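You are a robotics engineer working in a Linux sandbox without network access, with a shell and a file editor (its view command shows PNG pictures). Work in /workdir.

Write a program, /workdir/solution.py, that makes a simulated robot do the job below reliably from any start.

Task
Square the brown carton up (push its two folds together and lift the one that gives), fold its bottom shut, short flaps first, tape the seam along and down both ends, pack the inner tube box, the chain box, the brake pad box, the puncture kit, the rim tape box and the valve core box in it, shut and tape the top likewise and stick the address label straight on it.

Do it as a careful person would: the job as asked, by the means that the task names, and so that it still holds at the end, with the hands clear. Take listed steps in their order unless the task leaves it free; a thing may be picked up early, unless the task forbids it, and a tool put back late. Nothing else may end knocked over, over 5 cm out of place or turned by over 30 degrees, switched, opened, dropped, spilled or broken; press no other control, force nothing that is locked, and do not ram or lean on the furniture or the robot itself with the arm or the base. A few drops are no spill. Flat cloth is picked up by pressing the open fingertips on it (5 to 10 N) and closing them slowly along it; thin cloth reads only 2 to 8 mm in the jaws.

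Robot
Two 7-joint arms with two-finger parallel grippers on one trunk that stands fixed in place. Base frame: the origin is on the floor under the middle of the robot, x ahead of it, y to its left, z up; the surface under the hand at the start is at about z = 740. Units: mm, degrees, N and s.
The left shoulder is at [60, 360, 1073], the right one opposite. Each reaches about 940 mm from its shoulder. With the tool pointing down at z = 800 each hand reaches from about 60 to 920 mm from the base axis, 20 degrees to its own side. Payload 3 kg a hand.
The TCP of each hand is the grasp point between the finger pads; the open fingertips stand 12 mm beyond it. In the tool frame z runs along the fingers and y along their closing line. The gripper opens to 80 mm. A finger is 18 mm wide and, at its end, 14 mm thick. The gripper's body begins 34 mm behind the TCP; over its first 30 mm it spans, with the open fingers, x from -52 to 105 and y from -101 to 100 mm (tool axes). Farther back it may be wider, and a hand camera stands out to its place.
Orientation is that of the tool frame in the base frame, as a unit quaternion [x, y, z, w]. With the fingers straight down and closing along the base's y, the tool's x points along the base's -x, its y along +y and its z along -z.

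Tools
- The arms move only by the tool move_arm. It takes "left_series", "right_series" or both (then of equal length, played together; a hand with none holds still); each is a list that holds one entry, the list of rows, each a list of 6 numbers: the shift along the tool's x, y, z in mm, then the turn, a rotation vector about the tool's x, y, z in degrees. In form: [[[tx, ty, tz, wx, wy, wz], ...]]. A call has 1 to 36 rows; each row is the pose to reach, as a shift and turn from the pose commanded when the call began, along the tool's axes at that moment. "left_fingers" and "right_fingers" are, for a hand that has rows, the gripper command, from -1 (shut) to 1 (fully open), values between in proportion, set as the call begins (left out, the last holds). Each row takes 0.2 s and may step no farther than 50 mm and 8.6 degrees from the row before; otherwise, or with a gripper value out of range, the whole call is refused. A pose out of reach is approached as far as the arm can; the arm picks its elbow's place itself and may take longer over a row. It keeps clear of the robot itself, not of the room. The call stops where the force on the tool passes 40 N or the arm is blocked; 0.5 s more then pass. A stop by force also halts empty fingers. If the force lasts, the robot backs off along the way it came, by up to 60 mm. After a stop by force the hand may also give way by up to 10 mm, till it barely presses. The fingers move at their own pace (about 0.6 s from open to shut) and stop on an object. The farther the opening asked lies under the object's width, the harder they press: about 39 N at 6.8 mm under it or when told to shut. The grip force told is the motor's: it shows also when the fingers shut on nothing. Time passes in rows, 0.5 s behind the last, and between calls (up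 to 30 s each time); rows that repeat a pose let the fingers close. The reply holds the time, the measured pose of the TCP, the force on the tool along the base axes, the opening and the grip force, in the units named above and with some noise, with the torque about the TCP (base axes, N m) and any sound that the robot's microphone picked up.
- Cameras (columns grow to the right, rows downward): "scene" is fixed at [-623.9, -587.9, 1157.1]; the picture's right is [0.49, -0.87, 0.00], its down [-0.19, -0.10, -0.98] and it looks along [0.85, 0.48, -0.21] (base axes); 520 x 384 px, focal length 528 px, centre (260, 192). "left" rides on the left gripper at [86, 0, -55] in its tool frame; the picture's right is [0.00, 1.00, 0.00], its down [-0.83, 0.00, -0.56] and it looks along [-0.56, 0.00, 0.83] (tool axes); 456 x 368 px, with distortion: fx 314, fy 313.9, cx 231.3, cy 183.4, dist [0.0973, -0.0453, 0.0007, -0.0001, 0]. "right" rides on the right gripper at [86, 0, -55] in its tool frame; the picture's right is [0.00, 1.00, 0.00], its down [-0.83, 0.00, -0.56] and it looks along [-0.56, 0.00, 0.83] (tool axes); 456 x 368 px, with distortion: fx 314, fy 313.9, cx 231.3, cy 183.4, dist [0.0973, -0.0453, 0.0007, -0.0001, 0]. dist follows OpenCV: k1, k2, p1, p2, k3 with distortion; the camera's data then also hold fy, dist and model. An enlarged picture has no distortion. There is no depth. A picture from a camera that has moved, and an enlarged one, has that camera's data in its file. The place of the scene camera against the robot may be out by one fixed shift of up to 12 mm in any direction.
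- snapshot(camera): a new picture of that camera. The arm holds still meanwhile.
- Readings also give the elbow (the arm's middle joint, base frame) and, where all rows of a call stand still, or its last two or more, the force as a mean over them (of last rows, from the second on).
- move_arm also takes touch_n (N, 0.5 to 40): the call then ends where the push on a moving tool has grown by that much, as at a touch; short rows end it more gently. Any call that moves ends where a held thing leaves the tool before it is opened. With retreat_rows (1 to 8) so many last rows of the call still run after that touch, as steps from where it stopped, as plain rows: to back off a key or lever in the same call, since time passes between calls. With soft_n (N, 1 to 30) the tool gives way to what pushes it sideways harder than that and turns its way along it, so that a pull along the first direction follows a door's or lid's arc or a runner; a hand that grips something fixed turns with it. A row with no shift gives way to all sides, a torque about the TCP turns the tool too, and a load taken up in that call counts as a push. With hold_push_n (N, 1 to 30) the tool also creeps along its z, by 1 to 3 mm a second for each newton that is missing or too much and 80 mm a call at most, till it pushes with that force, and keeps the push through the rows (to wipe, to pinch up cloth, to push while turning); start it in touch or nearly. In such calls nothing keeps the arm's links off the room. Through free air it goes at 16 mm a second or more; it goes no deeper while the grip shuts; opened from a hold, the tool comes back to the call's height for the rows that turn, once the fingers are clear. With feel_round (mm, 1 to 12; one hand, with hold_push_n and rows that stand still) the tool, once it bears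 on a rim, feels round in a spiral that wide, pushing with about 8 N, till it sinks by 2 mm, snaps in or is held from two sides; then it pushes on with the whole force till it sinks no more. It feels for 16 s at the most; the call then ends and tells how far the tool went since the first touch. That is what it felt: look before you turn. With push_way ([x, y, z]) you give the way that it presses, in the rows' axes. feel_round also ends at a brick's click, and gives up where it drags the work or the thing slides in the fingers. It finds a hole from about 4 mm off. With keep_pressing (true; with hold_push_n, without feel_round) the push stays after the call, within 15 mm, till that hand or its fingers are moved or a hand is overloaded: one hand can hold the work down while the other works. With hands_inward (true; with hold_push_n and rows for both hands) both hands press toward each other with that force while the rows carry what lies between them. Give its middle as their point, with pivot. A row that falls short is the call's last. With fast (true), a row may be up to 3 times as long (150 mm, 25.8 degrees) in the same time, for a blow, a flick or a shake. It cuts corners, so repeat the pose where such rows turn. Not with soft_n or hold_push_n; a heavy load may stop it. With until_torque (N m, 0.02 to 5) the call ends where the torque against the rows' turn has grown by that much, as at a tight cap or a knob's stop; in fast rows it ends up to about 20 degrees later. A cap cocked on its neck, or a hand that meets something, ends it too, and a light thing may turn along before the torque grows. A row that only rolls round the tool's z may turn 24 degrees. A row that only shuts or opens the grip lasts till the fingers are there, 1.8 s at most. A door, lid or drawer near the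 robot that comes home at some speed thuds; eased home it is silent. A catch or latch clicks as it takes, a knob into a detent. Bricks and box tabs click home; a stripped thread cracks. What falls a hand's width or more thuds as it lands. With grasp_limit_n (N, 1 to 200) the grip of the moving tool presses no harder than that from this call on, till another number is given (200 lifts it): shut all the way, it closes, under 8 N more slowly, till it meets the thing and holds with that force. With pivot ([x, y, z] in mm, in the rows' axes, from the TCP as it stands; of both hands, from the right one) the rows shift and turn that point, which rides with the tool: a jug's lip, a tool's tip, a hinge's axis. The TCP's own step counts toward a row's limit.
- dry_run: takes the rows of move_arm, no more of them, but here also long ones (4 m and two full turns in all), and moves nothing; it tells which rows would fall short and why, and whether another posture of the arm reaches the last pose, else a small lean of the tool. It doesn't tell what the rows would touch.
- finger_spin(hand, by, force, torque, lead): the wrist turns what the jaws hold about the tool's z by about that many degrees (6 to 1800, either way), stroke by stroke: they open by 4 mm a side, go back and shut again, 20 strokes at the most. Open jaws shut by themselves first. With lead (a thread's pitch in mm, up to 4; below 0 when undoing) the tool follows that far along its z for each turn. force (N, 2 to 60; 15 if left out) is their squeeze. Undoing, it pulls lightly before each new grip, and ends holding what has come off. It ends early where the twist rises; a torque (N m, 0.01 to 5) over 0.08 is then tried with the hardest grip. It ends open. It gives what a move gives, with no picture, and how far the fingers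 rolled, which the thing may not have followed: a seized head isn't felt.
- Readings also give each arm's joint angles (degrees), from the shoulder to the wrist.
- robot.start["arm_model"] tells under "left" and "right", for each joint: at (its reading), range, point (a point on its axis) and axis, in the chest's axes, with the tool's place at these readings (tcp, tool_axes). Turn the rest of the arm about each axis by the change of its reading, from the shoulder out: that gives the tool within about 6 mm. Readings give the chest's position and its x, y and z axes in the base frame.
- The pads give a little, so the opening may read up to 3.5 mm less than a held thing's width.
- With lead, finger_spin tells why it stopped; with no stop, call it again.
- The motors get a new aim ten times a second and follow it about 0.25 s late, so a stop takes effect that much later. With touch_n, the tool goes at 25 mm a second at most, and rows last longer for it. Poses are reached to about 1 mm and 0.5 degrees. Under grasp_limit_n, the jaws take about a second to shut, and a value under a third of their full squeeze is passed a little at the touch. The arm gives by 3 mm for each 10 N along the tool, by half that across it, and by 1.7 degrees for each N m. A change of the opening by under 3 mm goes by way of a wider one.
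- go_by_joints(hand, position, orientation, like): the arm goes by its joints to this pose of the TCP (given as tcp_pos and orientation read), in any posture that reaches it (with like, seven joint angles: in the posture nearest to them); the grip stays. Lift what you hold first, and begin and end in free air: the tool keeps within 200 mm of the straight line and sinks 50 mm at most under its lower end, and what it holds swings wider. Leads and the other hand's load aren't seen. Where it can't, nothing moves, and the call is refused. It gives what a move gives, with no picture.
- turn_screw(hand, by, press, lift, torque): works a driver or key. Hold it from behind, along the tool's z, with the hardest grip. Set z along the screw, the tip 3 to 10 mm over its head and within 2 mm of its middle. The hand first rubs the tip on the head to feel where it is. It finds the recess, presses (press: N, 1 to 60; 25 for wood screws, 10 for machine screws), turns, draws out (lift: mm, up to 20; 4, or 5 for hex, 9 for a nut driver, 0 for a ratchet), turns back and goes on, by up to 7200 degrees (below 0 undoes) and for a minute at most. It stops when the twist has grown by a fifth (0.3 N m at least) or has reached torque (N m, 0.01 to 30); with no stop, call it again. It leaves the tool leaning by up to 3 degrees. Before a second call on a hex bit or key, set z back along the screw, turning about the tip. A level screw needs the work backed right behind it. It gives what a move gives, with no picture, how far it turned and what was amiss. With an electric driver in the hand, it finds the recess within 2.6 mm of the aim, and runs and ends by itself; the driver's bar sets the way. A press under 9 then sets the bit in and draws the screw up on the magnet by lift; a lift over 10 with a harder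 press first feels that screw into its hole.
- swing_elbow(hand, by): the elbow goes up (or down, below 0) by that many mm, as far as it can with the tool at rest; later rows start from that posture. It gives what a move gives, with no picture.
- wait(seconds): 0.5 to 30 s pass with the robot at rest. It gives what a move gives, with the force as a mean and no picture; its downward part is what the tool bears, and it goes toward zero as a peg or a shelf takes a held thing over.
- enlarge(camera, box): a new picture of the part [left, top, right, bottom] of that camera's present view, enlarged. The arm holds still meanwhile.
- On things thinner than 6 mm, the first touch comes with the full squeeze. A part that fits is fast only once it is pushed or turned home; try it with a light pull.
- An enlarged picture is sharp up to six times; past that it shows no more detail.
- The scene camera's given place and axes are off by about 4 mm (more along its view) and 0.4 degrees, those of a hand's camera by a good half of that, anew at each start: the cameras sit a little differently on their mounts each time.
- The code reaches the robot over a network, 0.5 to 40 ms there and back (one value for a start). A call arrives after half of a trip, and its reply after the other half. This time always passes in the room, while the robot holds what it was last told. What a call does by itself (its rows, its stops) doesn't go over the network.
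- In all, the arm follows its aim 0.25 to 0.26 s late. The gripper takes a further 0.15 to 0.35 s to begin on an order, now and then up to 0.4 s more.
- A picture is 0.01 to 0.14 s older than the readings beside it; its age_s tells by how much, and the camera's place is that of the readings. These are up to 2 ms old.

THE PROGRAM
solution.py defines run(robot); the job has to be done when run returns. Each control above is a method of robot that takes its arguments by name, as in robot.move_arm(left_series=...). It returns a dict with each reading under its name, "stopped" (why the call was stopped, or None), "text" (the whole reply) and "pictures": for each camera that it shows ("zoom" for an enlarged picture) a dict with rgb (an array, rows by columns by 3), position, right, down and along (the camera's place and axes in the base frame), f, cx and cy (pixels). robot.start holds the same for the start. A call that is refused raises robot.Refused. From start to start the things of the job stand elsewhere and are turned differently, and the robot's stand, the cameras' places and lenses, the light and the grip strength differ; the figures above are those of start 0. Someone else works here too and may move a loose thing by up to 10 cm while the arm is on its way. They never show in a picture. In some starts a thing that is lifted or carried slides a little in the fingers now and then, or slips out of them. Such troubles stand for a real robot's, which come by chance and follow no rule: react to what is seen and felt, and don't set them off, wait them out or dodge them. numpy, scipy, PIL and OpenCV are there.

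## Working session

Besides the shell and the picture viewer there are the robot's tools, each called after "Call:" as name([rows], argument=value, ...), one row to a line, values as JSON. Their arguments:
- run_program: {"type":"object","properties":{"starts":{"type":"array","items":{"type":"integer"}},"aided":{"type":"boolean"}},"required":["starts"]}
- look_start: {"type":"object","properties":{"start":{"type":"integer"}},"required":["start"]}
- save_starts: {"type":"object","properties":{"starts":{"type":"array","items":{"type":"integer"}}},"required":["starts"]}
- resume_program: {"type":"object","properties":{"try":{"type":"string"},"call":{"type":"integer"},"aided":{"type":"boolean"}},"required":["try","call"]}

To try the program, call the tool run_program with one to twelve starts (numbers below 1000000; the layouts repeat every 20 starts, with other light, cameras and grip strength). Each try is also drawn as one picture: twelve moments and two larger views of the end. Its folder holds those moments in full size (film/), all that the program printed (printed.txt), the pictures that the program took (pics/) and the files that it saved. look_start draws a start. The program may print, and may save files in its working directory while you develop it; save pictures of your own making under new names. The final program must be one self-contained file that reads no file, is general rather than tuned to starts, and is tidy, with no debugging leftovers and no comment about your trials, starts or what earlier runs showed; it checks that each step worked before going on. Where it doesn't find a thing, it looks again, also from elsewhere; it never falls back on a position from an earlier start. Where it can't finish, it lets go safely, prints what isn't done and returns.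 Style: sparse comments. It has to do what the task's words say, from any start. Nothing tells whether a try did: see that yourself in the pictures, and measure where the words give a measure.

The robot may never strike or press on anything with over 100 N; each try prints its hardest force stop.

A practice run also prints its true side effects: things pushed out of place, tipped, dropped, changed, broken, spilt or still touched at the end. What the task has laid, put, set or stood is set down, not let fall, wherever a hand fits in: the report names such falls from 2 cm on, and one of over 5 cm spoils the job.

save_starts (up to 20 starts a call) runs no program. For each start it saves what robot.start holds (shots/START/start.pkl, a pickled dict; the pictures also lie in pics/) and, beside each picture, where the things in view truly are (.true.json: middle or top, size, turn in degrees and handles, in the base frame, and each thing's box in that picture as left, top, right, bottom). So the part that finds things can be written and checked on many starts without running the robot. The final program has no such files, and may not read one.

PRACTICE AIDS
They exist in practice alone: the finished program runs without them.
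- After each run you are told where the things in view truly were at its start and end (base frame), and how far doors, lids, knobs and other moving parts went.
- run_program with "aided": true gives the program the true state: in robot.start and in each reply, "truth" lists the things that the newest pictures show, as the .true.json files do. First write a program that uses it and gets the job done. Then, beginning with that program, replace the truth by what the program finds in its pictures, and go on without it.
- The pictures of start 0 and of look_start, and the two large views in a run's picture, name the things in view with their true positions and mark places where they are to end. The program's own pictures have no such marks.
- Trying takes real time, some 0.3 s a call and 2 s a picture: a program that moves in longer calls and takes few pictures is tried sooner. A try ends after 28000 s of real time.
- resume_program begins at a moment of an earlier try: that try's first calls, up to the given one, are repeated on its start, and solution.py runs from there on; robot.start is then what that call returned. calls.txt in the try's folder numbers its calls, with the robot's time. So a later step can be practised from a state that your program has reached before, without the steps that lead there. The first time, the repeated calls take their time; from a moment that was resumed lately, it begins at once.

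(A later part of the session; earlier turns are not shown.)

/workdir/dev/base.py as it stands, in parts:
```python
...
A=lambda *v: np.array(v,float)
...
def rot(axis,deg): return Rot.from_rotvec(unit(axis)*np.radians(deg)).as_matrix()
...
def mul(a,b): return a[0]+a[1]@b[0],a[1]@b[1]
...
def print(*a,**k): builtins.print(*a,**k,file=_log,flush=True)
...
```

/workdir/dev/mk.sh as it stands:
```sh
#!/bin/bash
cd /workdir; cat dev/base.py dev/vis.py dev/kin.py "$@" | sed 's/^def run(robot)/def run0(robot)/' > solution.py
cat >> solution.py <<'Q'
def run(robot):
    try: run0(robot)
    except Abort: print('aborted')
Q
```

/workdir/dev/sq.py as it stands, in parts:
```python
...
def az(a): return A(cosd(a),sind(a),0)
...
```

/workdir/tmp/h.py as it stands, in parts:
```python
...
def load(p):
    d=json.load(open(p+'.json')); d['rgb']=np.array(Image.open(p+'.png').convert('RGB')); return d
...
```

```bash
cd /workdir; cat dev/e1.py; echo ------; sed -n '/^def run0/,$p' runs/049_start2/solution.py; echo -----; cat tmp/h.py; cat tmp/pk.py; cat tmp/v.sh tmp/p.sh; ls runs/050_start0 | head -80
```

```text
def run(robot):
    b=Bot(robot); T={}; b.lax=1
    def shot(h,n):
        b.snap(h,n)
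        for t in b.truth: T.setdefault(t['name'],t)
        json.dump(b.truth,open(n+'.true','w'))
    def view(x,y,h,tilt=14,yaw=0,z=740):
        d=az(yaw); t=A(x,y,z); return campose(t+h*(Z-d*sind(tilt)/cosd(tilt)),t,d)
    try:
        b.move(left=up(b.cmd['left'],60),right=up(b.cmd['right'],60),lf=80,rf=80)
        b.move(left=view(560,330,480),right=view(560,-230,480)); shot('left','oL'); shot('right','oR')
        b.move(right=view(560,0,480)); shot('right','oM')
        t=T['brown carton']; F=(A(*t['centre'][:2],740),rot(Z,t['yaw']+90)); yw=t['yaw']+90
        f=lambda x,y: mul(F,(A(x,y,0),X))[0][:2]
        b.move(right=view(*f(20,-75),380,yaw=yw),left=view(*f(40,300),420,yaw=yw)); shot('right','flat'); shot('left','g0')
        b.move(right=view(*f(30,-440),420,yaw=yw),left=view(*f(220,180),420,yaw=yw)); shot('right','tools'); shot('left','g1')
        g=T['red tape gun']['centre']; l=T['address label']['centre']
        N=[n for n in T if n.endswith('box') or n.endswith('kit')]
        for k,n in enumerate(N):
            c=T[n]['centre']; R=[view(g[0]+15,g[1],320,z=790,yaw=yw),view(l[0],l[1],230,z=815,yaw=yw)]
            b.move(left=view(c[0],c[1],240,20,yaw=yw),right=R[min(k,1)]); shot('left',n[:4].strip())
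            if k<2: shot('right',('gun','label')[k])
    finally: json.dump(T,open('all.json','w'))
------
def run0(robot):
    b=Bot(robot); sync(b)
    L=(A(366,-410,815),np.eye(3)); R=labR(52,45)
    P=lambda x,z: mul(L,touch(A(x,0,z),R,(0,0,12)))
    b.move(right=(A(400,-420,1000),DOWN),rf=44)
    b.move(left=campose(A(380,-130,960),A(400,-410,830),-Y))
    go(b,'right',(P(14,3)[0]+A(-15,-20,90),R),like=[-34,8,2,161,80,56,-31])
    b.move(right=[P(-8,23),P(-4,3),P(14,3)],step=15); b.move(rf=24,hold=2); lab(b,'a0')
    for i,(x,z,g) in enumerate(((16,9,14),(19,17,8),(27,28,7),(29,31,0))):
        b.move(right=P(x,z),rf=g,hold=2); lab(b,'a%d'%(i+1))
    b.move(right=[P(28,43),P(40,73),P(60,113),P(60,220)],step=10); lab(b,'a4')
    D=(A(417.5,47,740),rot(Z,47))
    Q=lambda x,z,th: mul(D,touch(A(x+52,-36,104.5+z),labR(th,45),(0,0,12)))
    b.move(left=mul(D,campose(A(0,230,240),A(0,-30,120),-Y)))
    b.move(right=[Q(-51,170,52),Q(-51,100,52)],step=25); b.show(); lab(b,'b0')
    for i,q in enumerate(((-51,87,52),(-75,68,54),(-88,44,58),(-93,24,62))):
        b.move(right=Q(*q),step=5,hold=1); lab(b,'b%d'%(i+1))
    HP=lambda dz: mul(D,rest(lean(Y,50),tip_pts(-19,19),A(25,-25,104.5+dz),Z))
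    b.move(left=[mul(D,(A(25,80,170),lean(Y,50))),HP(15)],lf=10); b.move(left=HP(-4),step=5,hold=1); b.show(); tr(b,name='c0')
    b.move(rf=26,hold=2); tr(b,name='c1'); FF(b)
    b.move(right=mul((D[1]@A(-20,-60,2),np.eye(3)),Q(-93,24,62)),step=4); FF(b); tr(b,'label',name='c2')
    b.move(right=up(b.cmd['right'],150),left=[HP(20),mul(D,campose(A(0,150,240),A(0,-30,105),-Y))]); lab(b,'c3')
def run(robot):
    try: run0(robot)
    except Abort: print('aborted')
-----
import sys; sys.path.insert(0,'/workdir/tmp')
exec(open('/workdir/dev/base.py').read().split('import builtins')[0]); exec(open('/workdir/dev/vis.py').read())
from mont import mont
from PIL import Image
def load(p):
    d=json.load(open(p+'.json')); d['rgb']=np.array(Image.open(p+'.png').convert('RGB')); return d
def tri(obs):
    M=np.zeros((3,3));r=np.zeros(3)
    for pic,uv in obs:
        c,d=rays(pic,[uv]); d=d[0]; P=np.eye(3)-np.outer(d,d); M+=P; r+=P@c
    return np.linalg.solve(M,r)
def grid(img,x0,y0,res,step=20):
    img=img.copy(); h,w=img.shape[:2]
    for x in range(int(np.ceil(x0/step))*step,int(x0+w*res),step):
        u=int((x-x0)/res); cv2.line(img,(u,0),(u,h),(0,255,255),1); cv2.putText(img,str(x),(u+2,10),0,.35,(255,255,0))
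    for y in range(int(np.ceil(y0/step))*step,int(y0+h*res),step):
        u=int((y-y0)/res); cv2.line(img,(0,u),(w,u),(0,255,255),1); cv2.putText(img,str(y),(2,u-2),0,.35,(255,255,0))
    return img
exec(open('/workdir/dev/kin.py').read())
import pickle
ST=lambda i: pickle.load(open(f'/workdir/shots/{i}/start.pkl','rb'))
ARM={h:Arm(ST(2),h) for h in('left','right')}
def sol(h,pose,tag='',n=3): print(tag,[(np.round(q).astype(int).tolist(),int(ARM[h].margin(q))) for q in ARM[h].solve(pose)[:n]])
def az(a): return A(np.cos(np.radians(a)),np.sin(np.radians(a)),0)
import numpy as np,itertools,sys
exec(open('dev/base.py').read().split('import builtins')[0])
def edges(vs):
    return np.vstack([np.linspace(a,b,25) for a,b in itertools.combinations(np.array(vs,float),2)])
# tool x, y, height above tips
body=edges([(x*w,y*101,h) for x in(-1,1) for y in(-1,1) for w,h in((22,46),(30,76),(30,110))])
block=edges([(-52,y,h) for y in(-25,25) for h in(50,90)])
cam=edges([(x,y,h) for y in(-13,13) for x,h in((89,63),(105,76),(70,70),(90,95))]+[(30,0,85)])
l7=np.array([(50*cosd(a),50*sind(a),h) for a in range(0,360,20) for h in(117,150,190)])
H=np.vstack([body,block,cam,l7]); H[:,2]*=-1
def clear(P,sl,ss,others):
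    out=[]
    for ax,hw,rim,sp,L,oh in((0,110,97,ss,72,75),(1,75,101,sl,76,110)):
        u=np.abs(P[:,ax])-hw; v=P[:,2]-rim
        n=-u*cosd(sp)+v*sind(sp); r=u*sind(sp)+v*cosd(sp)
        d=np.where(v<0,-u,np.where(r<0,np.hypot(u,v),np.where(r<L,n,np.hypot(n,r-L))))
        out.append(d.min())
    for c,s in others:
        q=np.abs(P-c)-s/2; out.append(np.where((q>0).any(1),np.linalg.norm(np.maximum(q,0),axis=1),q.max(1)).min())
    return min(out)
def best(size,x,y,z0,others,dep=12,sl=70,ss=70,m=4):
    L,W,Hh=size; res=[]
    for r in range(0,27,2):
      for p in (0,4,8,12,16,20,25):
        for off in sorted({0,*np.linspace(-(L/2-13),L/2-13,7)}):
            if y==0 and abs(off)>15: continue
            Rb=rot(Y,-r*np.sign(x or 1)); R=Rb@lean(Y,-p)
            zmin=z0+W/2*sind(r)+Hh/2*cosd(r)
            for z in np.arange(zmin,zmin+45,1.5):
                t=A(x,y,z)+Rb@A(0,off,Hh/2-dep)
                if clear(t+H@R.T,sl,ss,others)>=m: res.append((round(z-z0-Hh/2,1),r,p,round(off),round(z-zmin,1))); break
    return sorted(res)[:4]
br=(A(48,-31,23),A(36,78,30)); ri=(A(-55,42,20),A(50,50,24)); pu=(A(-50,-31,19),A(40,75,22)); va=(A(47,42,20),A(34,50,24))
for sl in(45,70):
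    print('sl',sl)
    print('punct',best((75,40,22),-50,-31,8,[],sl=sl))
    print('rim',best((50,50,24),-55,42,8,[pu],sl=sl))
    print('valve',best((50,34,24),47,42,8,[pu,ri],sl=sl))
    print('brake',best((78,36,30),48,-31,8,[pu,ri,va],sl=sl))
    print('tube',best((115,50,42),0,0,8,[pu,ri,va,br],sl=sl,dep=10))
    print('chain',best((95,55,28),0,0,50,[],sl=sl))
#!/bin/bash
# usage: v.sh cols scale pattern...   (latest run)
d=$(ls -d /workdir/runs/*/ | sort | tail -1); c=$1; s=$2; shift 2; cd $d; f=""; for p in "$@"; do f="$f $(ls -v $p.png)"; done; python3 /workdir/tmp/mont.py /workdir/tmp/m.png $c $s $f
#!/bin/bash
d=$(ls -d /workdir/runs/*/ | sort | tail -1); cut -c1-${1:-220} $d/log.txt
all.json
brak.json
brak.png
brak.true
calls.txt
chai.json
chai.png
chai.true
film
film.png
flat.json
flat.png
flat.true
g0.json
g0.png
g0.true
g1.json
g1.png
g1.true
gun.json
gun.png
gun.true
inne.json
inne.png
inne.true
label.json
label.png
label.true
log.txt
oL.json
oL.png
oL.true
oM.json
oM.png
oM.true
oR.json
oR.png
oR.true
pics
printed.txt
punc.json
punc.png
punc.true
rim.json
rim.png
rim.true
solution.py
tools.json
tools.png
tools.true
valv.json
valv.png
valv.true
```

```bash
cd /workdir; for r in 027 039 040 041 042 045; do echo "=== $r"; sed -n '/^def run0/,/^def run(/p' runs/${r}_start2/solution.py | head -40; done
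```

```text
=== 027
def run0(robot):
    b=Bot(robot)
    H=shortH((A(397.5,18,740),rot(Z,-1)),173)
    b.move(left=H(1,50,60,20),right=H(-1,50,60,20),lf=80,rf=80)
    for top in (135,145,152,160,168):
        al=list(range(60,top,10))+[top]
        b.move(left=[H(1,a) for a in al],right=[H(-1,a) for a in al],step=10,hold=4); FF(b,top); tr(b,name='f%d'%top)
        al=list(range(top,49,-10))
        b.move(left=[H(1,a) for a in al],right=[H(-1,a) for a in al],step=10,hold=4); tr(b)
    b.move(left=H(1,0,160,50),right=H(-1,0,160,50)); tr(b,name='g')
def run(robot):
=== 039
def run0(robot):
    b=Bot(robot); sync(b)
    b.move(left=(A(400,250,1100),DOWN))
    putgun(b,(A(592,-302,770),np.eye(3)))
    C=(A(416,48,740),rot(Z,46)); D=(A(400,20,740),rot(Z,90))
    yaw2(b,C,D,150)
    flip(b,D,A(400,0,740))
def run(robot):
=== 040
def run0(robot):
    b=Bot(robot); sync(b)
    D=(A(400,20,740),rot(Z,90))
    flip(b,D,A(400,0,740))
def run(robot):
=== 041
def run0(robot):
    b=Bot(robot); sync(b)
    C=(A(400,1,740),rot(Z,87.5))
    b.move(left=(A(330,120,1040),DOWN),right=[(A(480,-200,1040),rot(Z,90)@DOWN),(A(480,-100,1040),rot(Z,177)@DOWN)]); b.show()
    splay(b,C,'long',115); b.show()
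    b.move(left=[(A(330,200,1040),DOWN),(A(400,200,1040),lean(Y,0))],right=[(A(480,-200,1040),rot(Z,177)@DOWN),(A(400,-200,1040),lean(-Y,0))]); b.show()
    splay(b,C,'short',120); b.show()
    run_home(b,C); tr(b,'box','kit',name='end')
def run(robot):
=== 042
def run0(robot):
    b=Bot(robot); sync(b); b.lax=1
    C=(A(400,4.5,740),rot(Z,86.5))
    b.move(right=(A(400,-330,1060),DOWN))
    for n,xy,yaw in (('puncture kit',(638,167),-103),('rim tape box',(671,353),77),('valve core box',(512,381),-127),('brake pad box',(600,31),-131),('inner tube box',(420,412),117),('chain box',(314,415),84)):
        pack(b,C,n,xy,yaw)
    run_home(b,C); tr(b,name='end')
def run(robot):
=== 045
def run0(robot):
    b=Bot(robot); sync(b)
    C=(A(401,-4,740),rot(Z,84.5))
    shorts(b,C,97,-66,135)
    b.move(left=(A(330,120,1040),DOWN),right=[(A(480,-200,1040),rot(Z,90)@DOWN),(A(480,-100,1040),rot(Z,174)@DOWN)])
    longs_top(b,C)
    D=(A(415,45,740),rot(Z,47))
    carry(b,C,D,101)
    G=(A(591,-304,770),rot(Z,-1))
    b.move(right=[(A(450,-250,1100),lean(az(-90),0))])
    pickgun(b,G)
    holdflaps(b,D,101,-60,38)
    tape(b,D,101)
    b.move(left=(A(400,250,1100),DOWN))
    putgun(b,G); tr(b,name='end')
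def run(robot):
```

Call:
run_program(starts=[1,2,3,4,5,6,7,8,9,10], aided=true)

```text
start 1: the program ran to its end; ended at 18 s after 26 calls; force stops 0; side effects: none; picture: runs/051_start1/film.png
truly, at the start (base frame, mm): inner tube box middle [402.0, 184.0, 761.0], turned 5.0 degrees; brown carton inside top [458.0, -22.0, 818.0], turned -74.0 degrees; chain box middle [365.0, 295.0, 754.0], turned 157.0 degrees; brake pad box middle [528.0, 175.0, 755.0], turned -5.0 degrees; puncture kit middle [511.0, 277.0, 751.0], turned -67.0 degrees; rim tape box middle [669.0, 108.0, 752.0], turned -6.0 degrees; valve core box middle [762.0, 182.0, 752.0], turned -117.0 degrees; address label middle [470.0, -504.0, 815.0], turned -99.0 degrees; brown carton back wall middle [542.0, -154.0, 751.0], turned to 178.0 degrees (shut 90.0, open 0.0); brown carton back top flap middle [627.0, -130.0, 751.0], turned to 0.0 degrees (shut 90.0, open 0.0); red tape gun middle [546.0, -327.0, 769.0], turned 2.0 degrees; brown carton back bottom flap middle [457.0, -179.0, 751.0], turned to 0.0 degrees (shut 90.0, open 0.0); brown carton right bottom flap middle [470.0, -211.0, 744.0], turned to -0.0 degrees (shut 90.0, open 0.0); sprocket spacer middle [603.0, 405.0, 755.0], turned -90.0 degrees; sprocket spacer middle [678.0, 405.0, 755.0], turned -90.0 degrees; brown carton front top flap middle [586.0, 15.0, 742.0], turned to 0.0 degrees (shut 90.0, open 0.0)
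truly, at the end (base frame, mm): inner tube box middle [402.0, 184.0, 761.0], turned 5.0 degrees; brown carton inside top [458.0, -22.0, 818.0], turned -74.0 degrees; chain box middle [365.0, 295.0, 754.0], turned 157.0 degrees; brake pad box middle [528.0, 175.0, 755.0], turned -5.0 degrees; puncture kit middle [511.0, 277.0, 751.0], turned -67.0 degrees; rim tape box middle [669.0, 108.0, 752.0], turned -6.0 degrees; valve core box middle [762.0, 182.0, 752.0], turned -117.0 degrees; address label middle [470.0, -504.0, 815.0], turned -99.0 degrees; label feeder middle [496.0, -508.0, 777.0], turned -99.0 degrees; leaflet middle [919.0, 37.0, 873.0], turned -85.0 degrees; brown carton left top flap middle [573.0, 47.0, 748.0], turned to 0.0 degrees (shut 90.0, open 0.0); sprocket spacer middle [753.0, 405.0, 755.0], turned -90.0 degrees; sprocket spacer middle [678.0, 405.0, 755.0], turned -90.0 degrees; red tape gun middle [546.0, -327.0, 769.0], turned 2.0 degrees; sprocket spacer middle [603.0, 405.0, 755.0], turned -90.0 degrees; spacer rest middle [678.0, 448.0, 747.0], turned -90.0 degrees
truly, parts that move: brown carton back wall turns from 90 (shut) to 0 (open) degrees: 178 at the start, 178 to 178 on the way, 178 at the end; brown carton back top flap turns from 90 (shut) to 0 (open) degrees: 0 at the start, 0 to 0 on the way, 0 at the end; brown carton back bottom flap turns from 90 (shut) to 0 (open) degrees: 0 at the start, 0 to 0 on the way, 0 at the end; brown carton right bottom flap turns from 90 (shut) to 0 (open) degrees: -0 at the start, -0 to -0 on the way, -0 at the end; brown carton front top flap turns from 90 (shut) to 0 (open) degrees: 0 at the start, 0 to 0 on the way, 0 at the end; brown carton left wall turns from 90 (shut) to 0 (open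) degrees: 2 at the start, 2 to 2 on the way, 2 at the end; brown carton left top flap turns from 90 (shut) to 0 (open) degrees: 0 at the start, 0 to 0 on the way, 0 at the end; brown carton left bottom flap turns from 90 (shut) to 0 (open) degrees: 0 at the start, 0 to 0 on the way, 0 at the end

start 2: the program ran to its end; ended at 25 s after 26 calls; force stops 0; side effects: none; picture: runs/051_start2/film.png
truly, at the start (base frame, mm): brown carton middle [423.0, 100.0, 742.0], turned -90.0 degrees; inner tube box middle [420.0, 412.0, 761.0], turned 117.0 degrees; brown carton inside top [378.0, 100.0, 818.0], turned -90.0 degrees; chain box middle [314.0, 415.0, 754.0], turned 84.0 degrees; brake pad box middle [600.0, 31.0, 755.0], turned -131.0 degrees; puncture kit middle [638.0, 167.0, 751.0], turned -103.0 degrees; rim tape box middle [671.0, 353.0, 752.0], turned 77.0 degrees; valve core box middle [512.0, 381.0, 752.0], turned -127.0 degrees; address label middle [423.0, -410.0, 815.0], turned -90.0 degrees; brown carton back top flap middle [512.0, -50.0, 751.0], turned to 0.0 degrees (shut 90.0, open 0.0); brown carton back wall middle [423.0, -50.0, 751.0], turned to 178.0 degrees (shut 90.0, open 0.0); brown carton back bottom flap middle [334.0, -50.0, 751.0], turned to 0.0 degrees (shut 90.0, open 0.0); brown carton front top flap middle [512.0, 100.0, 742.0], turned to 0.0 degrees (shut 90.0, open 0.0); red tape gun middle [452.0, -254.0, 769.0], turned 0.0 degrees; brown carton left top flap middle [508.0, 135.0, 748.0], turned to 0.0 degrees (shut 90.0, open 0.0); brown carton left wall middle [423.0, 135.0, 748.0], turned to 2.0 degrees (shut 90.0, open 0.0)
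truly, at the end (base frame, mm): brown carton middle [423.0, 100.0, 742.0], turned -90.0 degrees; inner tube box middle [420.0, 412.0, 761.0], turned 117.0 degrees; brown carton inside top [378.0, 100.0, 818.0], turned -90.0 degrees; chain box middle [314.0, 415.0, 754.0], turned 84.0 degrees; brake pad box middle [600.0, 31.0, 755.0], turned -131.0 degrees; puncture kit middle [638.0, 167.0, 751.0], turned -103.0 degrees; rim tape box middle [671.0, 353.0, 752.0], turned 77.0 degrees; valve core box middle [512.0, 381.0, 752.0], turned -127.0 degrees; address label middle [423.0, -410.0, 815.0], turned -90.0 degrees; label feeder middle [449.0, -410.0, 777.0], turned -90.0 degrees; sprocket spacer middle [553.0, 505.0, 755.0], turned -90.0 degrees; sprocket spacer middle [628.0, 505.0, 755.0], turned -90.0 degrees; red tape gun middle [452.0, -254.0, 769.0], turned 0.0 degrees; twelve-tooth sprocket middle [563.0, 590.0, 756.0], turned -90.0 degrees; spacer rest middle [628.0, 548.0, 747.0], turned -90.0 degrees; sprocket spacer middle [703.0, 505.0, 755.0], turned -90.0 degrees
truly, parts that move: brown carton back top flap turns from 90 (shut) to 0 (open) degrees: 0 at the start, 0 to 0 on the way, 0 at the end; brown carton back wall turns from 90 (shut) to 0 (open) degrees: 178 at the start, 178 to 178 on the way, 178 at the end; brown carton back bottom flap turns from 90 (shut) to 0 (open) degrees: 0 at the start, 0 to 0 on the way, 0 at the end; brown carton front top flap turns from 90 (shut) to 0 (open) degrees: 0 at the start, 0 to 0 on the way, 0 at the end; brown carton left top flap turns from 90 (shut) to 0 (open) degrees: 0 at the start, 0 to 0 on the way, 0 at the end; brown carton left wall turns from 90 (shut) to 0 (open) degrees: 2 at the start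, 2 to 2 on the way, 2 at the end; brown carton right top flap turns from 90 (shut) to 0 (open) degrees: -0 at the start, -0 to -0 on the way, -0 at the end; brown carton right wall turns from 90 (shut) to 0 (open) degrees: 2 at the start, 2 to 2 on the way, 2 at the end

start 3: the program ran to its end; ended at 24 s after 26 calls; force stops 0; side effects: none; picture: runs/051_start3/film.png
truly, at the start (base frame, mm): brown carton middle [477.0, 198.0, 742.0], turned -87.0 degrees; inner tube box middle [482.0, 362.0, 761.0], turned 4.0 degrees; brown carton inside top [432.0, 196.0, 818.0], turned -87.0 degrees; chain box middle [464.0, 495.0, 754.0], turned 89.0 degrees; brake pad box middle [741.0, 302.0, 755.0], turned -36.0 degrees; puncture kit middle [718.0, 463.0, 751.0], turned 20.0 degrees; rim tape box middle [586.0, 462.0, 752.0], turned 34.0 degrees; valve core box middle [612.0, 377.0, 752.0], turned 158.0 degrees; address label middle [470.0, -314.0, 815.0], turned -80.0 degrees; brown carton back top flap middle [572.0, 52.0, 751.0], turned to 0.0 degrees (shut 90.0, open 0.0); red tape gun middle [586.0, -135.0, 769.0], turned -10.0 degrees; brown carton right top flap middle [570.0, 17.0, 744.0], turned to -0.0 degrees (shut 90.0, open 0.0); brown carton back wall middle [484.0, 48.0, 751.0], turned to 178.0 degrees (shut 90.0, open 0.0); sprocket spacer middle [653.0, 605.0, 755.0], turned -90.0 degrees; brown carton right bottom flap middle [401.0, 9.0, 744.0], turned to -0.0 degrees (shut 90.0, open 0.0); brown carton back bottom flap middle [395.0, 44.0, 751.0], turned to 0.0 degrees (shut 90.0, open 0.0)
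truly, at the end (base frame, mm): brown carton middle [477.0, 198.0, 742.0], turned -87.0 degrees; inner tube box middle [482.0, 362.0, 761.0], turned 4.0 degrees; brown carton inside top [432.0, 196.0, 818.0], turned -87.0 degrees; chain box middle [464.0, 495.0, 754.0], turned 89.0 degrees; brake pad box middle [741.0, 302.0, 755.0], turned -36.0 degrees; puncture kit middle [718.0, 463.0, 751.0], turned 20.0 degrees; rim tape box middle [586.0, 462.0, 752.0], turned 34.0 degrees; valve core box middle [612.0, 377.0, 752.0], turned 158.0 degrees; address label middle [470.0, -314.0, 815.0], turned -80.0 degrees; label feeder middle [496.0, -309.0, 777.0], turned -80.0 degrees; brown carton left top flap middle [560.0, 237.0, 748.0], turned to 0.0 degrees (shut 90.0, open 0.0); brown carton front top flap middle [565.0, 202.0, 742.0], turned to 0.0 degrees (shut 90.0, open 0.0); brown carton left wall middle [475.0, 233.0, 748.0], turned to 2.0 degrees (shut 90.0, open 0.0); red tape gun middle [586.0, -135.0, 769.0], turned -10.0 degrees; brown carton left bottom flap middle [390.0, 229.0, 748.0], turned to 0.0 degrees (shut 90.0, open 0.0); sprocket spacer middle [728.0, 605.0, 755.0], turned -90.0 degrees
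truly, parts that move: brown carton back top flap turns from 90 (shut) to 0 (open) degrees: 0 at the start, 0 to 0 on the way, 0 at the end; brown carton right top flap turns from 90 (shut) to 0 (open) degrees: -0 at the start, -0 to -0 on the way, -0 at the end; brown carton back wall turns from 90 (shut) to 0 (open) degrees: 178 at the start, 178 to 178 on the way, 178 at the end; brown carton right bottom flap turns from 90 (shut) to 0 (open) degrees: -0 at the start, -0 to -0 on the way, -0 at the end; brown carton back bottom flap turns from 90 (shut) to 0 (open) degrees: 0 at the start, 0 to 0 on the way, 0 at the end; brown carton left wall turns from 90 (shut) to 0 (open) degrees: 2 at the start, 2 to 2 on the way, 2 at the end; brown carton left top flap turns from 90 (shut) to 0 (open) degrees: 0 at the start, 0 to 0 on the way, 0 at the end; brown carton left bottom flap turns from 90 (shut) to 0 (open) degrees: 0 at the start, 0 to 0 on the way, 0 at the end

start 4: the program ran to its end; ended at 25 s after 26 calls; force stops 0; side effects: none; picture: runs/051_start4/film.png
truly, at the start (base frame, mm): brown carton middle [404.0, 204.0, 742.0], turned -82.0 degrees; inner tube box middle [377.0, 395.0, 761.0], turned 9.0 degrees; brown carton inside top [360.0, 198.0, 818.0], turned -82.0 degrees; chain box middle [406.0, 530.0, 754.0], turned -107.0 degrees; brake pad box middle [512.0, 382.0, 755.0], turned 7.0 degrees; puncture kit middle [612.0, 189.0, 751.0], turned 119.0 degrees; rim tape box middle [594.0, 298.0, 752.0], turned -118.0 degrees; valve core box middle [692.0, 466.0, 752.0], turned -10.0 degrees; address label middle [488.0, -325.0, 815.0], turned -84.0 degrees; brown carton back top flap middle [512.0, 67.0, 751.0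], turned to 0.0 degrees (shut 90.0, open 0.0); brown carton back wall middle [424.0, 55.0, 751.0], turned to 178.0 degrees (shut 90.0, open 0.0); red tape gun middle [483.0, -126.0, 769.0], turned 5.0 degrees; brown carton back bottom flap middle [336.0, 44.0, 751.0], turned to 0.0 degrees (shut 90.0, open 0.0); brown carton front top flap middle [492.0, 216.0, 742.0], turned to 0.0 degrees (shut 90.0, open 0.0); brown carton left top flap middle [484.0, 250.0, 748.0], turned to 0.0 degrees (shut 90.0, open 0.0); brown carton left wall middle [400.0, 239.0, 748.0], turned to 2.0 degrees (shut 90.0, open 0.0)
truly, at the end (base frame, mm): brown carton middle [404.0, 204.0, 742.0], turned -82.0 degrees; inner tube box middle [377.0, 395.0, 761.0], turned 9.0 degrees; brown carton inside top [360.0, 198.0, 818.0], turned -82.0 degrees; chain box middle [406.0, 530.0, 754.0], turned -107.0 degrees; brake pad box middle [512.0, 382.0, 755.0], turned 7.0 degrees; puncture kit middle [612.0, 189.0, 751.0], turned 119.0 degrees; rim tape box middle [594.0, 298.0, 752.0], turned -118.0 degrees; valve core box middle [692.0, 466.0, 752.0], turned -10.0 degrees; address label middle [488.0, -325.0, 815.0], turned -84.0 degrees; label feeder middle [514.0, -322.0, 777.0], turned -84.0 degrees; sprocket spacer middle [703.0, 605.0, 755.0], turned -90.0 degrees; sprocket spacer middle [628.0, 605.0, 755.0], turned -90.0 degrees; sprocket spacer middle [553.0, 605.0, 755.0], turned -90.0 degrees; spacer rest middle [628.0, 648.0, 747.0], turned -90.0 degrees; black lockring middle [783.0, 650.0, 746.0], turned -90.0 degrees; red tape gun middle [483.0, -126.0, 769.0], turned 5.0 degrees
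truly, parts that move: brown carton back top flap turns from 90 (shut) to 0 (open) degrees: 0 at the start, 0 to 0 on the way, 0 at the end; brown carton back wall turns from 90 (shut) to 0 (open) degrees: 178 at the start, 178 to 178 on the way, 178 at the end; brown carton back bottom flap turns from 90 (shut) to 0 (open) degrees: 0 at the start, 0 to 0 on the way, 0 at the end; brown carton front top flap turns from 90 (shut) to 0 (open) degrees: 0 at the start, 0 to 0 on the way, 0 at the end; brown carton left top flap turns from 90 (shut) to 0 (open) degrees: 0 at the start, 0 to 0 on the way, 0 at the end; brown carton left wall turns from 90 (shut) to 0 (open) degrees: 2 at the start, 2 to 2 on the way, 2 at the end; brown carton left bottom flap turns from 90 (shut) to 0 (open) degrees: 0 at the start, 0 to 0 on the way, 0 at the end; brown carton right top flap turns from 90 (shut) to 0 (open) degrees: -0 at the start, -0 to -0 on the way, -0 at the end

start 5: the program crashed; ended at 5 s after 6 calls; force stops 0; side effects: none; picture: runs/051_start5/film.png
truly, at the start (base frame, mm): inner tube box middle [412.0, 304.0, 761.0], turned 0.0 degrees; brown carton inside top [623.0, 91.0, 818.0], turned 175.0 degrees; chain box middle [429.0, 430.0, 754.0], turned -27.0 degrees; brake pad box middle [334.0, 416.0, 755.0], turned -89.0 degrees; puncture kit middle [533.0, 291.0, 751.0], turned -79.0 degrees; rim tape box middle [613.0, 366.0, 752.0], turned -67.0 degrees; valve core box middle [750.0, 275.0, 752.0], turned 67.0 degrees; address label middle [434.0, -405.0, 815.0], turned -102.0 degrees; brown carton left top flap middle [647.0, -41.0, 748.0], turned to 0.0 degrees (shut 90.0, open 0.0); brown carton front top flap middle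 [612.0, -42.0, 742.0], turned to 0.0 degrees (shut 90.0, open 0.0); brown carton left wall middle [654.0, 43.0, 748.0], turned to 2.0 degrees (shut 90.0, open 0.0); brown carton back top flap middle [463.0, -30.0, 751.0], turned to 0.0 degrees (shut 90.0, open 0.0); brown carton back wall middle [470.0, 59.0, 751.0], turned to 178.0 degrees (shut 90.0, open 0.0); brown carton right top flap middle [428.0, -23.0, 744.0], turned to -0.0 degrees (shut 90.0, open 0.0); sprocket spacer middle [603.0, 505.0, 755.0], turned -90.0 degrees; brown carton left bottom flap middle [661.0, 128.0, 748.0], turned to 0.0 degrees (shut 90.0, open 0.0)
truly, at the end (base frame, mm): inner tube box middle [412.0, 304.0, 761.0], turned 0.0 degrees; brown carton inside top [623.0, 91.0, 818.0], turned 175.0 degrees; chain box middle [429.0, 430.0, 754.0], turned -27.0 degrees; brake pad box middle [334.0, 416.0, 755.0], turned -89.0 degrees; puncture kit middle [533.0, 291.0, 751.0], turned -79.0 degrees; rim tape box middle [613.0, 366.0, 752.0], turned -67.0 degrees; valve core box middle [750.0, 275.0, 752.0], turned 67.0 degrees; address label middle [434.0, -405.0, 815.0], turned -102.0 degrees; brown carton back top flap middle [463.0, -30.0, 751.0], turned to 0.0 degrees (shut 90.0, open 0.0); brown carton back wall middle [470.0, 59.0, 751.0], turned to 178.0 degrees (shut 90.0, open 0.0); brown carton right top flap middle [428.0, -23.0, 744.0], turned to -0.0 degrees (shut 90.0, open 0.0); brown carton front top flap middle [612.0, -42.0, 742.0], turned to 0.0 degrees (shut 90.0, open 0.0); brown carton back bottom flap middle [477.0, 147.0, 751.0], turned to 0.0 degrees (shut 90.0, open 0.0); brown carton left top flap middle [647.0, -41.0, 748.0], turned to 0.0 degrees (shut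 90.0, open 0.0); brown carton left wall middle [654.0, 43.0, 748.0], turned to 2.0 degrees (shut 90.0, open 0.0); sprocket spacer middle [603.0, 505.0, 755.0], turned -90.0 degrees
truly, parts that move: brown carton left top flap turns from 90 (shut) to 0 (open) degrees: 0 at the start, 0 to 0 on the way, 0 at the end; brown carton front top flap turns from 90 (shut) to 0 (open) degrees: 0 at the start, 0 to 0 on the way, 0 at the end; brown carton left wall turns from 90 (shut) to 0 (open) degrees: 2 at the start, 2 to 2 on the way, 2 at the end; brown carton back top flap turns from 90 (shut) to 0 (open) degrees: 0 at the start, 0 to 0 on the way, 0 at the end; brown carton back wall turns from 90 (shut) to 0 (open) degrees: 178 at the start, 178 to 178 on the way, 178 at the end; brown carton right top flap turns from 90 (shut) to 0 (open) degrees: -0 at the start, -0 to -0 on the way, -0 at the end; brown carton left bottom flap turns from 90 (shut) to 0 (open) degrees: 0 at the start, 0 to 0 on the way, 0 at the end; brown carton back bottom flap turns from 90 (shut) to 0 (open) degrees: 0 at the start, 0 to 0 on the way, 0 at the end
Traceback (most recent call last):
  File "solution.py", line 463, in run
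    try: run0(robot)
         ~~~~^^^^^^^
  File "solution.py", line 451, in run0
    t=T['brown carton']; F=(A(*t['centre'][:2],740),rot(Z,t['yaw']+90)); yw=t['yaw']+90
      ~^^^^^^^^^^^^^^^^
KeyError: 'brown carton'

start 6: the program ran to its end; ended at 26 s after 26 calls; force stops 0; side effects: none; picture: runs/051_start6/film.png
truly, at the start (base frame, mm): brown carton middle [523.0, 50.0, 742.0], turned -90.0 degrees; inner tube box middle [485.0, 224.0, 761.0], turned -27.0 degrees; brown carton inside top [478.0, 50.0, 818.0], turned -90.0 degrees; chain box middle [431.0, 352.0, 754.0], turned 154.0 degrees; brake pad box middle [736.0, 32.0, 755.0], turned -70.0 degrees; puncture kit middle [566.0, 339.0, 751.0], turned -139.0 degrees; rim tape box middle [756.0, 309.0, 752.0], turned 124.0 degrees; valve core box middle [705.0, 174.0, 752.0], turned -65.0 degrees; address label middle [523.0, -460.0, 815.0], turned -90.0 degrees; brown carton back top flap middle [612.0, -100.0, 751.0], turned to 0.0 degrees (shut 90.0, open 0.0); brown carton back wall middle [523.0, -100.0, 751.0], turned to 178.0 degrees (shut 90.0, open 0.0); brown carton right wall middle [523.0, -135.0, 744.0], turned to 2.0 degrees (shut 90.0, open 0.0); leaflet middle [887.0, -25.0, 873.0], turned -90.0 degrees; red tape gun middle [552.0, -305.0, 769.0], turned 0.0 degrees; brown carton front top flap middle [612.0, 50.0, 742.0], turned to 0.0 degrees (shut 90.0, open 0.0); sprocket spacer middle [653.0, 455.0, 755.0], turned -90.0 degrees
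truly, at the end (base frame, mm): inner tube box middle [485.0, 224.0, 761.0], turned -27.0 degrees; brown carton inside top [478.0, 50.0, 818.0], turned -90.0 degrees; chain box middle [431.0, 352.0, 754.0], turned 154.0 degrees; brake pad box middle [736.0, 32.0, 755.0], turned -70.0 degrees; puncture kit middle [566.0, 339.0, 751.0], turned -139.0 degrees; rim tape box middle [756.0, 309.0, 752.0], turned 124.0 degrees; valve core box middle [705.0, 174.0, 752.0], turned -65.0 degrees; address label middle [523.0, -460.0, 815.0], turned -90.0 degrees; label feeder middle [549.0, -460.0, 777.0], turned -90.0 degrees; brown carton left top flap middle [608.0, 85.0, 748.0], turned to 0.0 degrees (shut 90.0, open 0.0); brown carton front top flap middle [612.0, 50.0, 742.0], turned to 0.0 degrees (shut 90.0, open 0.0); brown carton left wall middle [523.0, 85.0, 748.0], turned to 2.0 degrees (shut 90.0, open 0.0); red tape gun middle [552.0, -305.0, 769.0], turned 0.0 degrees; leaflet middle [887.0, -25.0, 873.0], turned -90.0 degrees; brown carton left bottom flap middle [438.0, 85.0, 748.0], turned to 0.0 degrees (shut 90.0, open 0.0); brown carton back top flap middle [612.0, -100.0, 751.0], turned to 0.0 degrees (shut 90.0, open 0.0)
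truly, parts that move: brown carton back top flap turns from 90 (shut) to 0 (open) degrees: 0 at the start, 0 to 0 on the way, 0 at the end; brown carton back wall turns from 90 (shut) to 0 (open) degrees: 178 at the start, 178 to 178 on the way, 178 at the end; brown carton right wall turns from 90 (shut) to 0 (open) degrees: 2 at the start, 2 to 2 on the way, 2 at the end; brown carton front top flap turns from 90 (shut) to 0 (open) degrees: 0 at the start, 0 to 0 on the way, 0 at the end; brown carton right bottom flap turns from 90 (shut) to 0 (open) degrees: -0 at the start, -0 to -0 on the way, -0 at the end; brown carton back bottom flap turns from 90 (shut) to 0 (open) degrees: 0 at the start, 0 to 0 on the way, 0 at the end; brown carton left wall turns from 90 (shut) to 0 (open) degrees: 2 at the start, 2 to 2 on the way, 2 at the end; brown carton left bottom flap turns from 90 (shut) to 0 (open) degrees: 0 at the start, 0 to 0 on the way, 0 at the end

start 7: the program ran to its end; ended at 23 s after 26 calls; force stops 0; side effects: none; picture: runs/051_start7/film.png
truly, at the start (base frame, mm): brown carton middle [523.0, 50.0, 742.0], turned -90.0 degrees; inner tube box middle [421.0, 241.0, 761.0], turned -175.0 degrees; brown carton inside top [478.0, 50.0, 818.0], turned -90.0 degrees; chain box middle [464.0, 352.0, 754.0], turned -82.0 degrees; brake pad box middle [733.0, 84.0, 755.0], turned -125.0 degrees; puncture kit middle [541.0, 359.0, 751.0], turned 92.0 degrees; rim tape box middle [610.0, 285.0, 752.0], turned 105.0 degrees; valve core box middle [765.0, 272.0, 752.0], turned 12.0 degrees; address label middle [523.0, -460.0, 815.0], turned -90.0 degrees; brown carton back wall middle [523.0, -100.0, 751.0], turned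 to 178.0 degrees (shut 90.0, open 0.0); brown carton back top flap middle [612.0, -100.0, 751.0], turned to 0.0 degrees (shut 90.0, open 0.0); brown carton back bottom flap middle [434.0, -100.0, 751.0], turned to 0.0 degrees (shut 90.0, open 0.0); brown carton left wall middle [523.0, 85.0, 748.0], turned to 2.0 degrees (shut 90.0, open 0.0); brown carton front top flap middle [612.0, 50.0, 742.0], turned to 0.0 degrees (shut 90.0, open 0.0); brown carton front bottom flap middle [434.0, 50.0, 742.0], turned to 0.0 degrees (shut 90.0, open 0.0); brown carton left top flap middle [608.0, 85.0, 748.0], turned to 0.0 degrees (shut 90.0, open 0.0)
truly, at the end (base frame, mm): brown carton middle [523.0, 50.0, 742.0], turned -90.0 degrees; inner tube box middle [421.0, 241.0, 761.0], turned -175.0 degrees; brown carton inside top [478.0, 50.0, 818.0], turned -90.0 degrees; chain box middle [464.0, 352.0, 754.0], turned -82.0 degrees; brake pad box middle [733.0, 84.0, 755.0], turned -125.0 degrees; puncture kit middle [541.0, 359.0, 751.0], turned 92.0 degrees; rim tape box middle [610.0, 285.0, 752.0], turned 105.0 degrees; valve core box middle [765.0, 272.0, 752.0], turned 12.0 degrees; address label middle [523.0, -460.0, 815.0], turned -90.0 degrees; label feeder middle [549.0, -460.0, 777.0], turned -90.0 degrees; sprocket spacer middle [728.0, 455.0, 755.0], turned -90.0 degrees; sprocket spacer middle [803.0, 455.0, 755.0], turned -90.0 degrees; sprocket spacer middle [653.0, 455.0, 755.0], turned -90.0 degrees; red tape gun middle [552.0, -305.0, 769.0], turned 0.0 degrees; spacer rest middle [728.0, 498.0, 747.0], turned -90.0 degrees; brown carton left top flap middle [608.0, 85.0, 748.0], turned to 0.0 degrees (shut 90.0, open 0.0)
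truly, parts that move: brown carton back wall turns from 90 (shut) to 0 (open) degrees: 178 at the start, 178 to 178 on the way, 178 at the end; brown carton back top flap turns from 90 (shut) to 0 (open) degrees: 0 at the start, 0 to 0 on the way, 0 at the end; brown carton back bottom flap turns from 90 (shut) to 0 (open) degrees: 0 at the start, 0 to 0 on the way, 0 at the end; brown carton left wall turns from 90 (shut) to 0 (open) degrees: 2 at the start, 2 to 2 on the way, 2 at the end; brown carton front top flap turns from 90 (shut) to 0 (open) degrees: 0 at the start, 0 to 0 on the way, 0 at the end; brown carton front bottom flap turns from 90 (shut) to 0 (open) degrees: 0 at the start, 0 to 0 on the way, 0 at the end; brown carton left top flap turns from 90 (shut) to 0 (open) degrees: 0 at the start, 0 to 0 on the way, 0 at the end; brown carton left bottom flap turns from 90 (shut) to 0 (open) degrees: 0 at the start, 0 to 0 on the way, 0 at the end

start 8: the program ran to its end; ended at 22 s after 26 calls; force stops 0; side effects: none; picture: runs/051_start8/film.png
truly, at the start (base frame, mm): brown carton middle [573.0, 200.0, 742.0], turned -90.0 degrees; inner tube box middle [611.0, 465.0, 761.0], turned 97.0 degrees; brown carton inside top [528.0, 200.0, 818.0], turned -90.0 degrees; chain box middle [498.0, 470.0, 754.0], turned 3.0 degrees; brake pad box middle [804.0, 486.0, 755.0], turned -163.0 degrees; puncture kit middle [757.0, 402.0, 751.0], turned -172.0 degrees; rim tape box middle [759.0, 306.0, 752.0], turned 70.0 degrees; valve core box middle [705.0, 512.0, 752.0], turned 98.0 degrees; address label middle [573.0, -310.0, 815.0], turned -90.0 degrees; brown carton back bottom flap middle [484.0, 50.0, 751.0],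 turned to 0.0 degrees (shut 90.0, open 0.0); brown carton right bottom flap middle [488.0, 15.0, 744.0], turned to -0.0 degrees (shut 90.0, open 0.0); sprocket spacer middle [703.0, 605.0, 755.0], turned -90.0 degrees; brown carton back wall middle [573.0, 50.0, 751.0], turned to 178.0 degrees (shut 90.0, open 0.0); brown carton right wall middle [573.0, 15.0, 744.0], turned to 2.0 degrees (shut 90.0, open 0.0); brown carton left bottom flap middle [488.0, 235.0, 748.0], turned to 0.0 degrees (shut 90.0, open 0.0); brown carton front bottom flap middle [484.0, 200.0, 742.0], turned to 0.0 degrees (shut 90.0, open 0.0)
truly, at the end (base frame, mm): inner tube box middle [611.0, 465.0, 761.0], turned 97.0 degrees; brown carton inside top [528.0, 200.0, 818.0], turned -90.0 degrees; chain box middle [498.0, 470.0, 754.0], turned 3.0 degrees; brake pad box middle [804.0, 486.0, 755.0], turned -163.0 degrees; puncture kit middle [757.0, 402.0, 751.0], turned -172.0 degrees; rim tape box middle [759.0, 306.0, 752.0], turned 70.0 degrees; valve core box middle [705.0, 512.0, 752.0], turned 98.0 degrees; address label middle [573.0, -310.0, 815.0], turned -90.0 degrees; sprocket spacer middle [703.0, 605.0, 755.0], turned -90.0 degrees; label feeder middle [599.0, -310.0, 777.0], turned -90.0 degrees; sprocket spacer middle [778.0, 605.0, 755.0], turned -90.0 degrees; spacer rest middle [778.0, 648.0, 747.0], turned -90.0 degrees; twelve-tooth sprocket middle [713.0, 690.0, 756.0], turned -90.0 degrees; sprocket spacer middle [853.0, 605.0, 755.0], turned -90.0 degrees; red tape gun middle [602.0, -154.0, 769.0], turned 0.0 degrees; sprocket spacer middle [848.0, 690.0, 755.0], turned -90.0 degrees
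truly, parts that move: brown carton back bottom flap turns from 90 (shut) to 0 (open) degrees: 0 at the start, 0 to 0 on the way, 0 at the end; brown carton right bottom flap turns from 90 (shut) to 0 (open) degrees: -0 at the start, -0 to -0 on the way, -0 at the end; brown carton back wall turns from 90 (shut) to 0 (open) degrees: 178 at the start, 178 to 178 on the way, 178 at the end; brown carton right wall turns from 90 (shut) to 0 (open) degrees: 2 at the start, 2 to 2 on the way, 2 at the end; brown carton left bottom flap turns from 90 (shut) to 0 (open) degrees: 0 at the start, 0 to 0 on the way, 0 at the end; brown carton front bottom flap turns from 90 (shut) to 0 (open) degrees: 0 at the start, 0 to 0 on the way, 0 at the end; brown carton left wall turns from 90 (shut) to 0 (open) degrees: 2 at the start, 2 to 2 on the way, 2 at the end; brown carton left top flap turns from 90 (shut) to 0 (open) degrees: 0 at the start, 0 to 0 on the way, 0 at the end

start 9: the program ran to its end; ended at 24 s after 26 calls; force stops 0; side effects: none; picture: runs/051_start9/film.png
truly, at the start (base frame, mm): brown carton middle [548.0, 39.0, 742.0], turned -89.0 degrees; inner tube box middle [458.0, 243.0, 761.0], turned 160.0 degrees; brown carton inside top [503.0, 38.0, 818.0], turned -89.0 degrees; chain box middle [603.0, 344.0, 754.0], turned 57.0 degrees; brake pad box middle [655.0, 219.0, 755.0], turned -19.0 degrees; puncture kit middle [722.0, 103.0, 751.0], turned 87.0 degrees; rim tape box middle [502.0, 363.0, 752.0], turned 92.0 degrees; valve core box middle [706.0, 355.0, 752.0], turned 22.0 degrees; address label middle [607.0, -446.0, 815.0], turned -95.0 degrees; brown carton back bottom flap middle [462.0, -113.0, 751.0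], turned to 0.0 degrees (shut 90.0, open 0.0); brown carton back wall middle [551.0, -111.0, 751.0], turned to 178.0 degrees (shut 90.0, open 0.0); brown carton right bottom flap middle [467.0, -148.0, 744.0], turned to -0.0 degrees (shut 90.0, open 0.0); brown carton right wall middle [552.0, -146.0, 744.0], turned to 2.0 degrees (shut 90.0, open 0.0); brown carton front bottom flap middle [459.0, 37.0, 742.0], turned to 0.0 degrees (shut 90.0, open 0.0); brown carton left bottom flap middle [462.0, 72.0, 748.0], turned to 0.0 degrees (shut 90.0, open 0.0); brown carton back top flap middle [640.0, -109.0, 751.0], turned to 0.0 degrees (shut 90.0, open 0.0)
truly, at the end (base frame, mm): inner tube box middle [458.0, 243.0, 761.0], turned 160.0 degrees; brown carton inside top [503.0, 38.0, 818.0], turned -89.0 degrees; chain box middle [603.0, 344.0, 754.0], turned 57.0 degrees; brake pad box middle [655.0, 219.0, 755.0], turned -19.0 degrees; puncture kit middle [722.0, 103.0, 751.0], turned 87.0 degrees; rim tape box middle [502.0, 363.0, 752.0], turned 92.0 degrees; valve core box middle [706.0, 355.0, 752.0], turned 22.0 degrees; address label middle [607.0, -446.0, 815.0], turned -95.0 degrees; sprocket spacer middle [653.0, 455.0, 755.0], turned -90.0 degrees; sprocket spacer middle [728.0, 455.0, 755.0], turned -90.0 degrees; label feeder middle [633.0, -448.0, 777.0], turned -95.0 degrees; sprocket spacer middle [803.0, 455.0, 755.0], turned -90.0 degrees; spacer rest middle [728.0, 498.0, 747.0], turned -90.0 degrees; twelve-tooth sprocket middle [663.0, 540.0, 756.0], turned -90.0 degrees; red tape gun middle [606.0, -285.0, 769.0], turned 6.0 degrees; sprocket spacer middle [798.0, 540.0, 755.0], turned -90.0 degrees
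truly, parts that move: brown carton back bottom flap turns from 90 (shut) to 0 (open) degrees: 0 at the start, 0 to 0 on the way, 0 at the end; brown carton back wall turns from 90 (shut) to 0 (open) degrees: 178 at the start, 178 to 178 on the way, 178 at the end; brown carton right bottom flap turns from 90 (shut) to 0 (open) degrees: -0 at the start, -0 to -0 on the way, -0 at the end; brown carton right wall turns from 90 (shut) to 0 (open) degrees: 2 at the start, 2 to 2 on the way, 2 at the end; brown carton front bottom flap turns from 90 (shut) to 0 (open) degrees: 0 at the start, 0 to 0 on the way, 0 at the end; brown carton left bottom flap turns from 90 (shut) to 0 (open) degrees: 0 at the start, 0 to 0 on the way, 0 at the end; brown carton back top flap turns from 90 (shut) to 0 (open) degrees: 0 at the start, 0 to 0 on the way, 0 at the end; brown carton left wall turns from 90 (shut) to 0 (open) degrees: 2 at the start, 2 to 2 on the way, 2 at the end

start 10: the program ran to its end; ended at 23 s after 26 calls; force stops 0; side effects: none; picture: runs/051_start10/film.png
truly, at the start (base frame, mm): brown carton middle [517.0, 92.0, 742.0], turned -87.0 degrees; inner tube box middle [454.0, 287.0, 761.0], turned 22.0 degrees; brown carton inside top [473.0, 89.0, 818.0], turned -87.0 degrees; chain box middle [464.0, 405.0, 754.0], turned 116.0 degrees; brake pad box middle [618.0, 280.0, 755.0], turned -121.0 degrees; puncture kit middle [743.0, 306.0, 751.0], turned 57.0 degrees; rim tape box middle [691.0, 190.0, 752.0], turned -67.0 degrees; valve core box middle [562.0, 428.0, 752.0], turned 51.0 degrees; address label middle [471.0, -412.0, 815.0], turned -84.0 degrees; brown carton back wall middle [526.0, -58.0, 751.0],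 turned to 178.0 degrees (shut 90.0, open 0.0); brown carton back bottom flap middle [437.0, -63.0, 751.0], turned to 0.0 degrees (shut 90.0, open 0.0); brown carton back top flap middle [614.0, -53.0, 751.0], turned to 0.0 degrees (shut 90.0, open 0.0); brown carton front bottom flap middle [429.0, 87.0, 742.0], turned to 0.0 degrees (shut 90.0, open 0.0); sprocket spacer middle [653.0, 505.0, 755.0], turned -90.0 degrees; brown carton left bottom flap middle [431.0, 122.0, 748.0], turned to 0.0 degrees (shut 90.0, open 0.0); brown carton left wall middle [515.0, 127.0, 748.0], turned to 2.0 degrees (shut 90.0, open 0.0)
truly, at the end (base frame, mm): brown carton middle [517.0, 92.0, 742.0], turned -87.0 degrees; inner tube box middle [454.0, 287.0, 761.0], turned 22.0 degrees; brown carton inside top [473.0, 89.0, 818.0], turned -87.0 degrees; chain box middle [464.0, 405.0, 754.0], turned 116.0 degrees; brake pad box middle [618.0, 280.0, 755.0], turned -121.0 degrees; puncture kit middle [743.0, 306.0, 751.0], turned 57.0 degrees; rim tape box middle [691.0, 190.0, 752.0], turned -67.0 degrees; valve core box middle [562.0, 428.0, 752.0], turned 51.0 degrees; address label middle [471.0, -412.0, 815.0], turned -84.0 degrees; label feeder middle [497.0, -409.0, 777.0], turned -84.0 degrees; sprocket spacer middle [653.0, 505.0, 755.0], turned -90.0 degrees; sprocket spacer middle [728.0, 505.0, 755.0], turned -90.0 degrees; twelve-tooth sprocket middle [663.0, 590.0, 756.0], turned -90.0 degrees; spacer rest middle [728.0, 548.0, 747.0], turned -90.0 degrees; red tape gun middle [570.0, -232.0, 769.0], turned -10.0 degrees; brown carton left top flap middle [600.0, 131.0, 748.0], turned to 0.0 degrees (shut 90.0, open 0.0)
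truly, parts that move: brown carton back wall turns from 90 (shut) to 0 (open) degrees: 178 at the start, 178 to 178 on the way, 178 at the end; brown carton back bottom flap turns from 90 (shut) to 0 (open) degrees: 0 at the start, 0 to 0 on the way, 0 at the end; brown carton back top flap turns from 90 (shut) to 0 (open) degrees: 0 at the start, 0 to 0 on the way, 0 at the end; brown carton front bottom flap turns from 90 (shut) to 0 (open) degrees: 0 at the start, 0 to 0 on the way, 0 at the end; brown carton left bottom flap turns from 90 (shut) to 0 (open) degrees: 0 at the start, 0 to 0 on the way, 0 at the end; brown carton left wall turns from 90 (shut) to 0 (open) degrees: 2 at the start, 2 to 2 on the way, 2 at the end; brown carton right bottom flap turns from 90 (shut) to 0 (open) degrees: -0 at the start, -0 to -0 on the way, -0 at the end; brown carton right top flap turns from 90 (shut) to 0 (open) degrees: -0 at the start, -0 to -0 on the way, -0 at the end
```

```bash
cd /workdir; python3 - <<'E'
s=open('dev/e1.py').read()
s=s.replace("t=T['brown carton']; F=(A(*t['centre'][:2],740),rot(Z,t['yaw']+90)); yw=t['yaw']+90",
"t=T['brown carton inside']; yw=t['yaw']+90; F=(A(*t['centre'][:2],740)+45*az(yw),rot(Z,yw))\n        if abs((yw+180)%360-180)>45: F=(mul(F,(A(0,-75,0),X))[0]+75*Y,np.eye(3)); yw=0")
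open('dev/e1.py','w').write(s)
E
dev/mk.sh dev/sq.py dev/e1.py; for i in 14 15 5 1; do python3 -c "
import json
for f in ['scene','left','right']:
    import glob
    for p in glob.glob('shots/$i/pics/*'+f+'*.true.json'):
        d=json.load(open(p))
        d=d if isinstance(d,list) else d.get('things',d)
        print($i,f,[(t['name'],t.get('centre'),t.get('yaw')) for t in d if 'inside' in t['name'] or 'gun' in t['name']])
"; done
```

```text
14 scene [('brown carton inside', None, -77.0), ('red tape gun', [518.0, -327.0, 769.0], 10.0)]
14 left [('brown carton inside', None, -77.0), ('red tape gun', [518.0, -327.0, 769.0], 10.0)]
14 right [('brown carton inside', None, -77.0), ('red tape gun', [518.0, -327.0, 769.0], 10.0)]
15 scene [('brown carton inside', None, -78.0)]
15 left [('brown carton inside', None, -78.0)]
15 right [('brown carton inside', None, -78.0)]
5 scene [('brown carton inside', None, 175.0)]
5 left [('brown carton inside', None, 175.0)]
5 right [('brown carton inside', None, 175.0)]
1 scene [('brown carton inside', None, -74.0), ('red tape gun', [546.0, -327.0, 769.0], 2.0)]
1 left [('brown carton inside', None, -74.0), ('red tape gun', [546.0, -327.0, 769.0], 2.0)]
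1 right [('brown carton inside', None, -74.0), ('red tape gun', [546.0, -327.0, 769.0], 2.0)]
```

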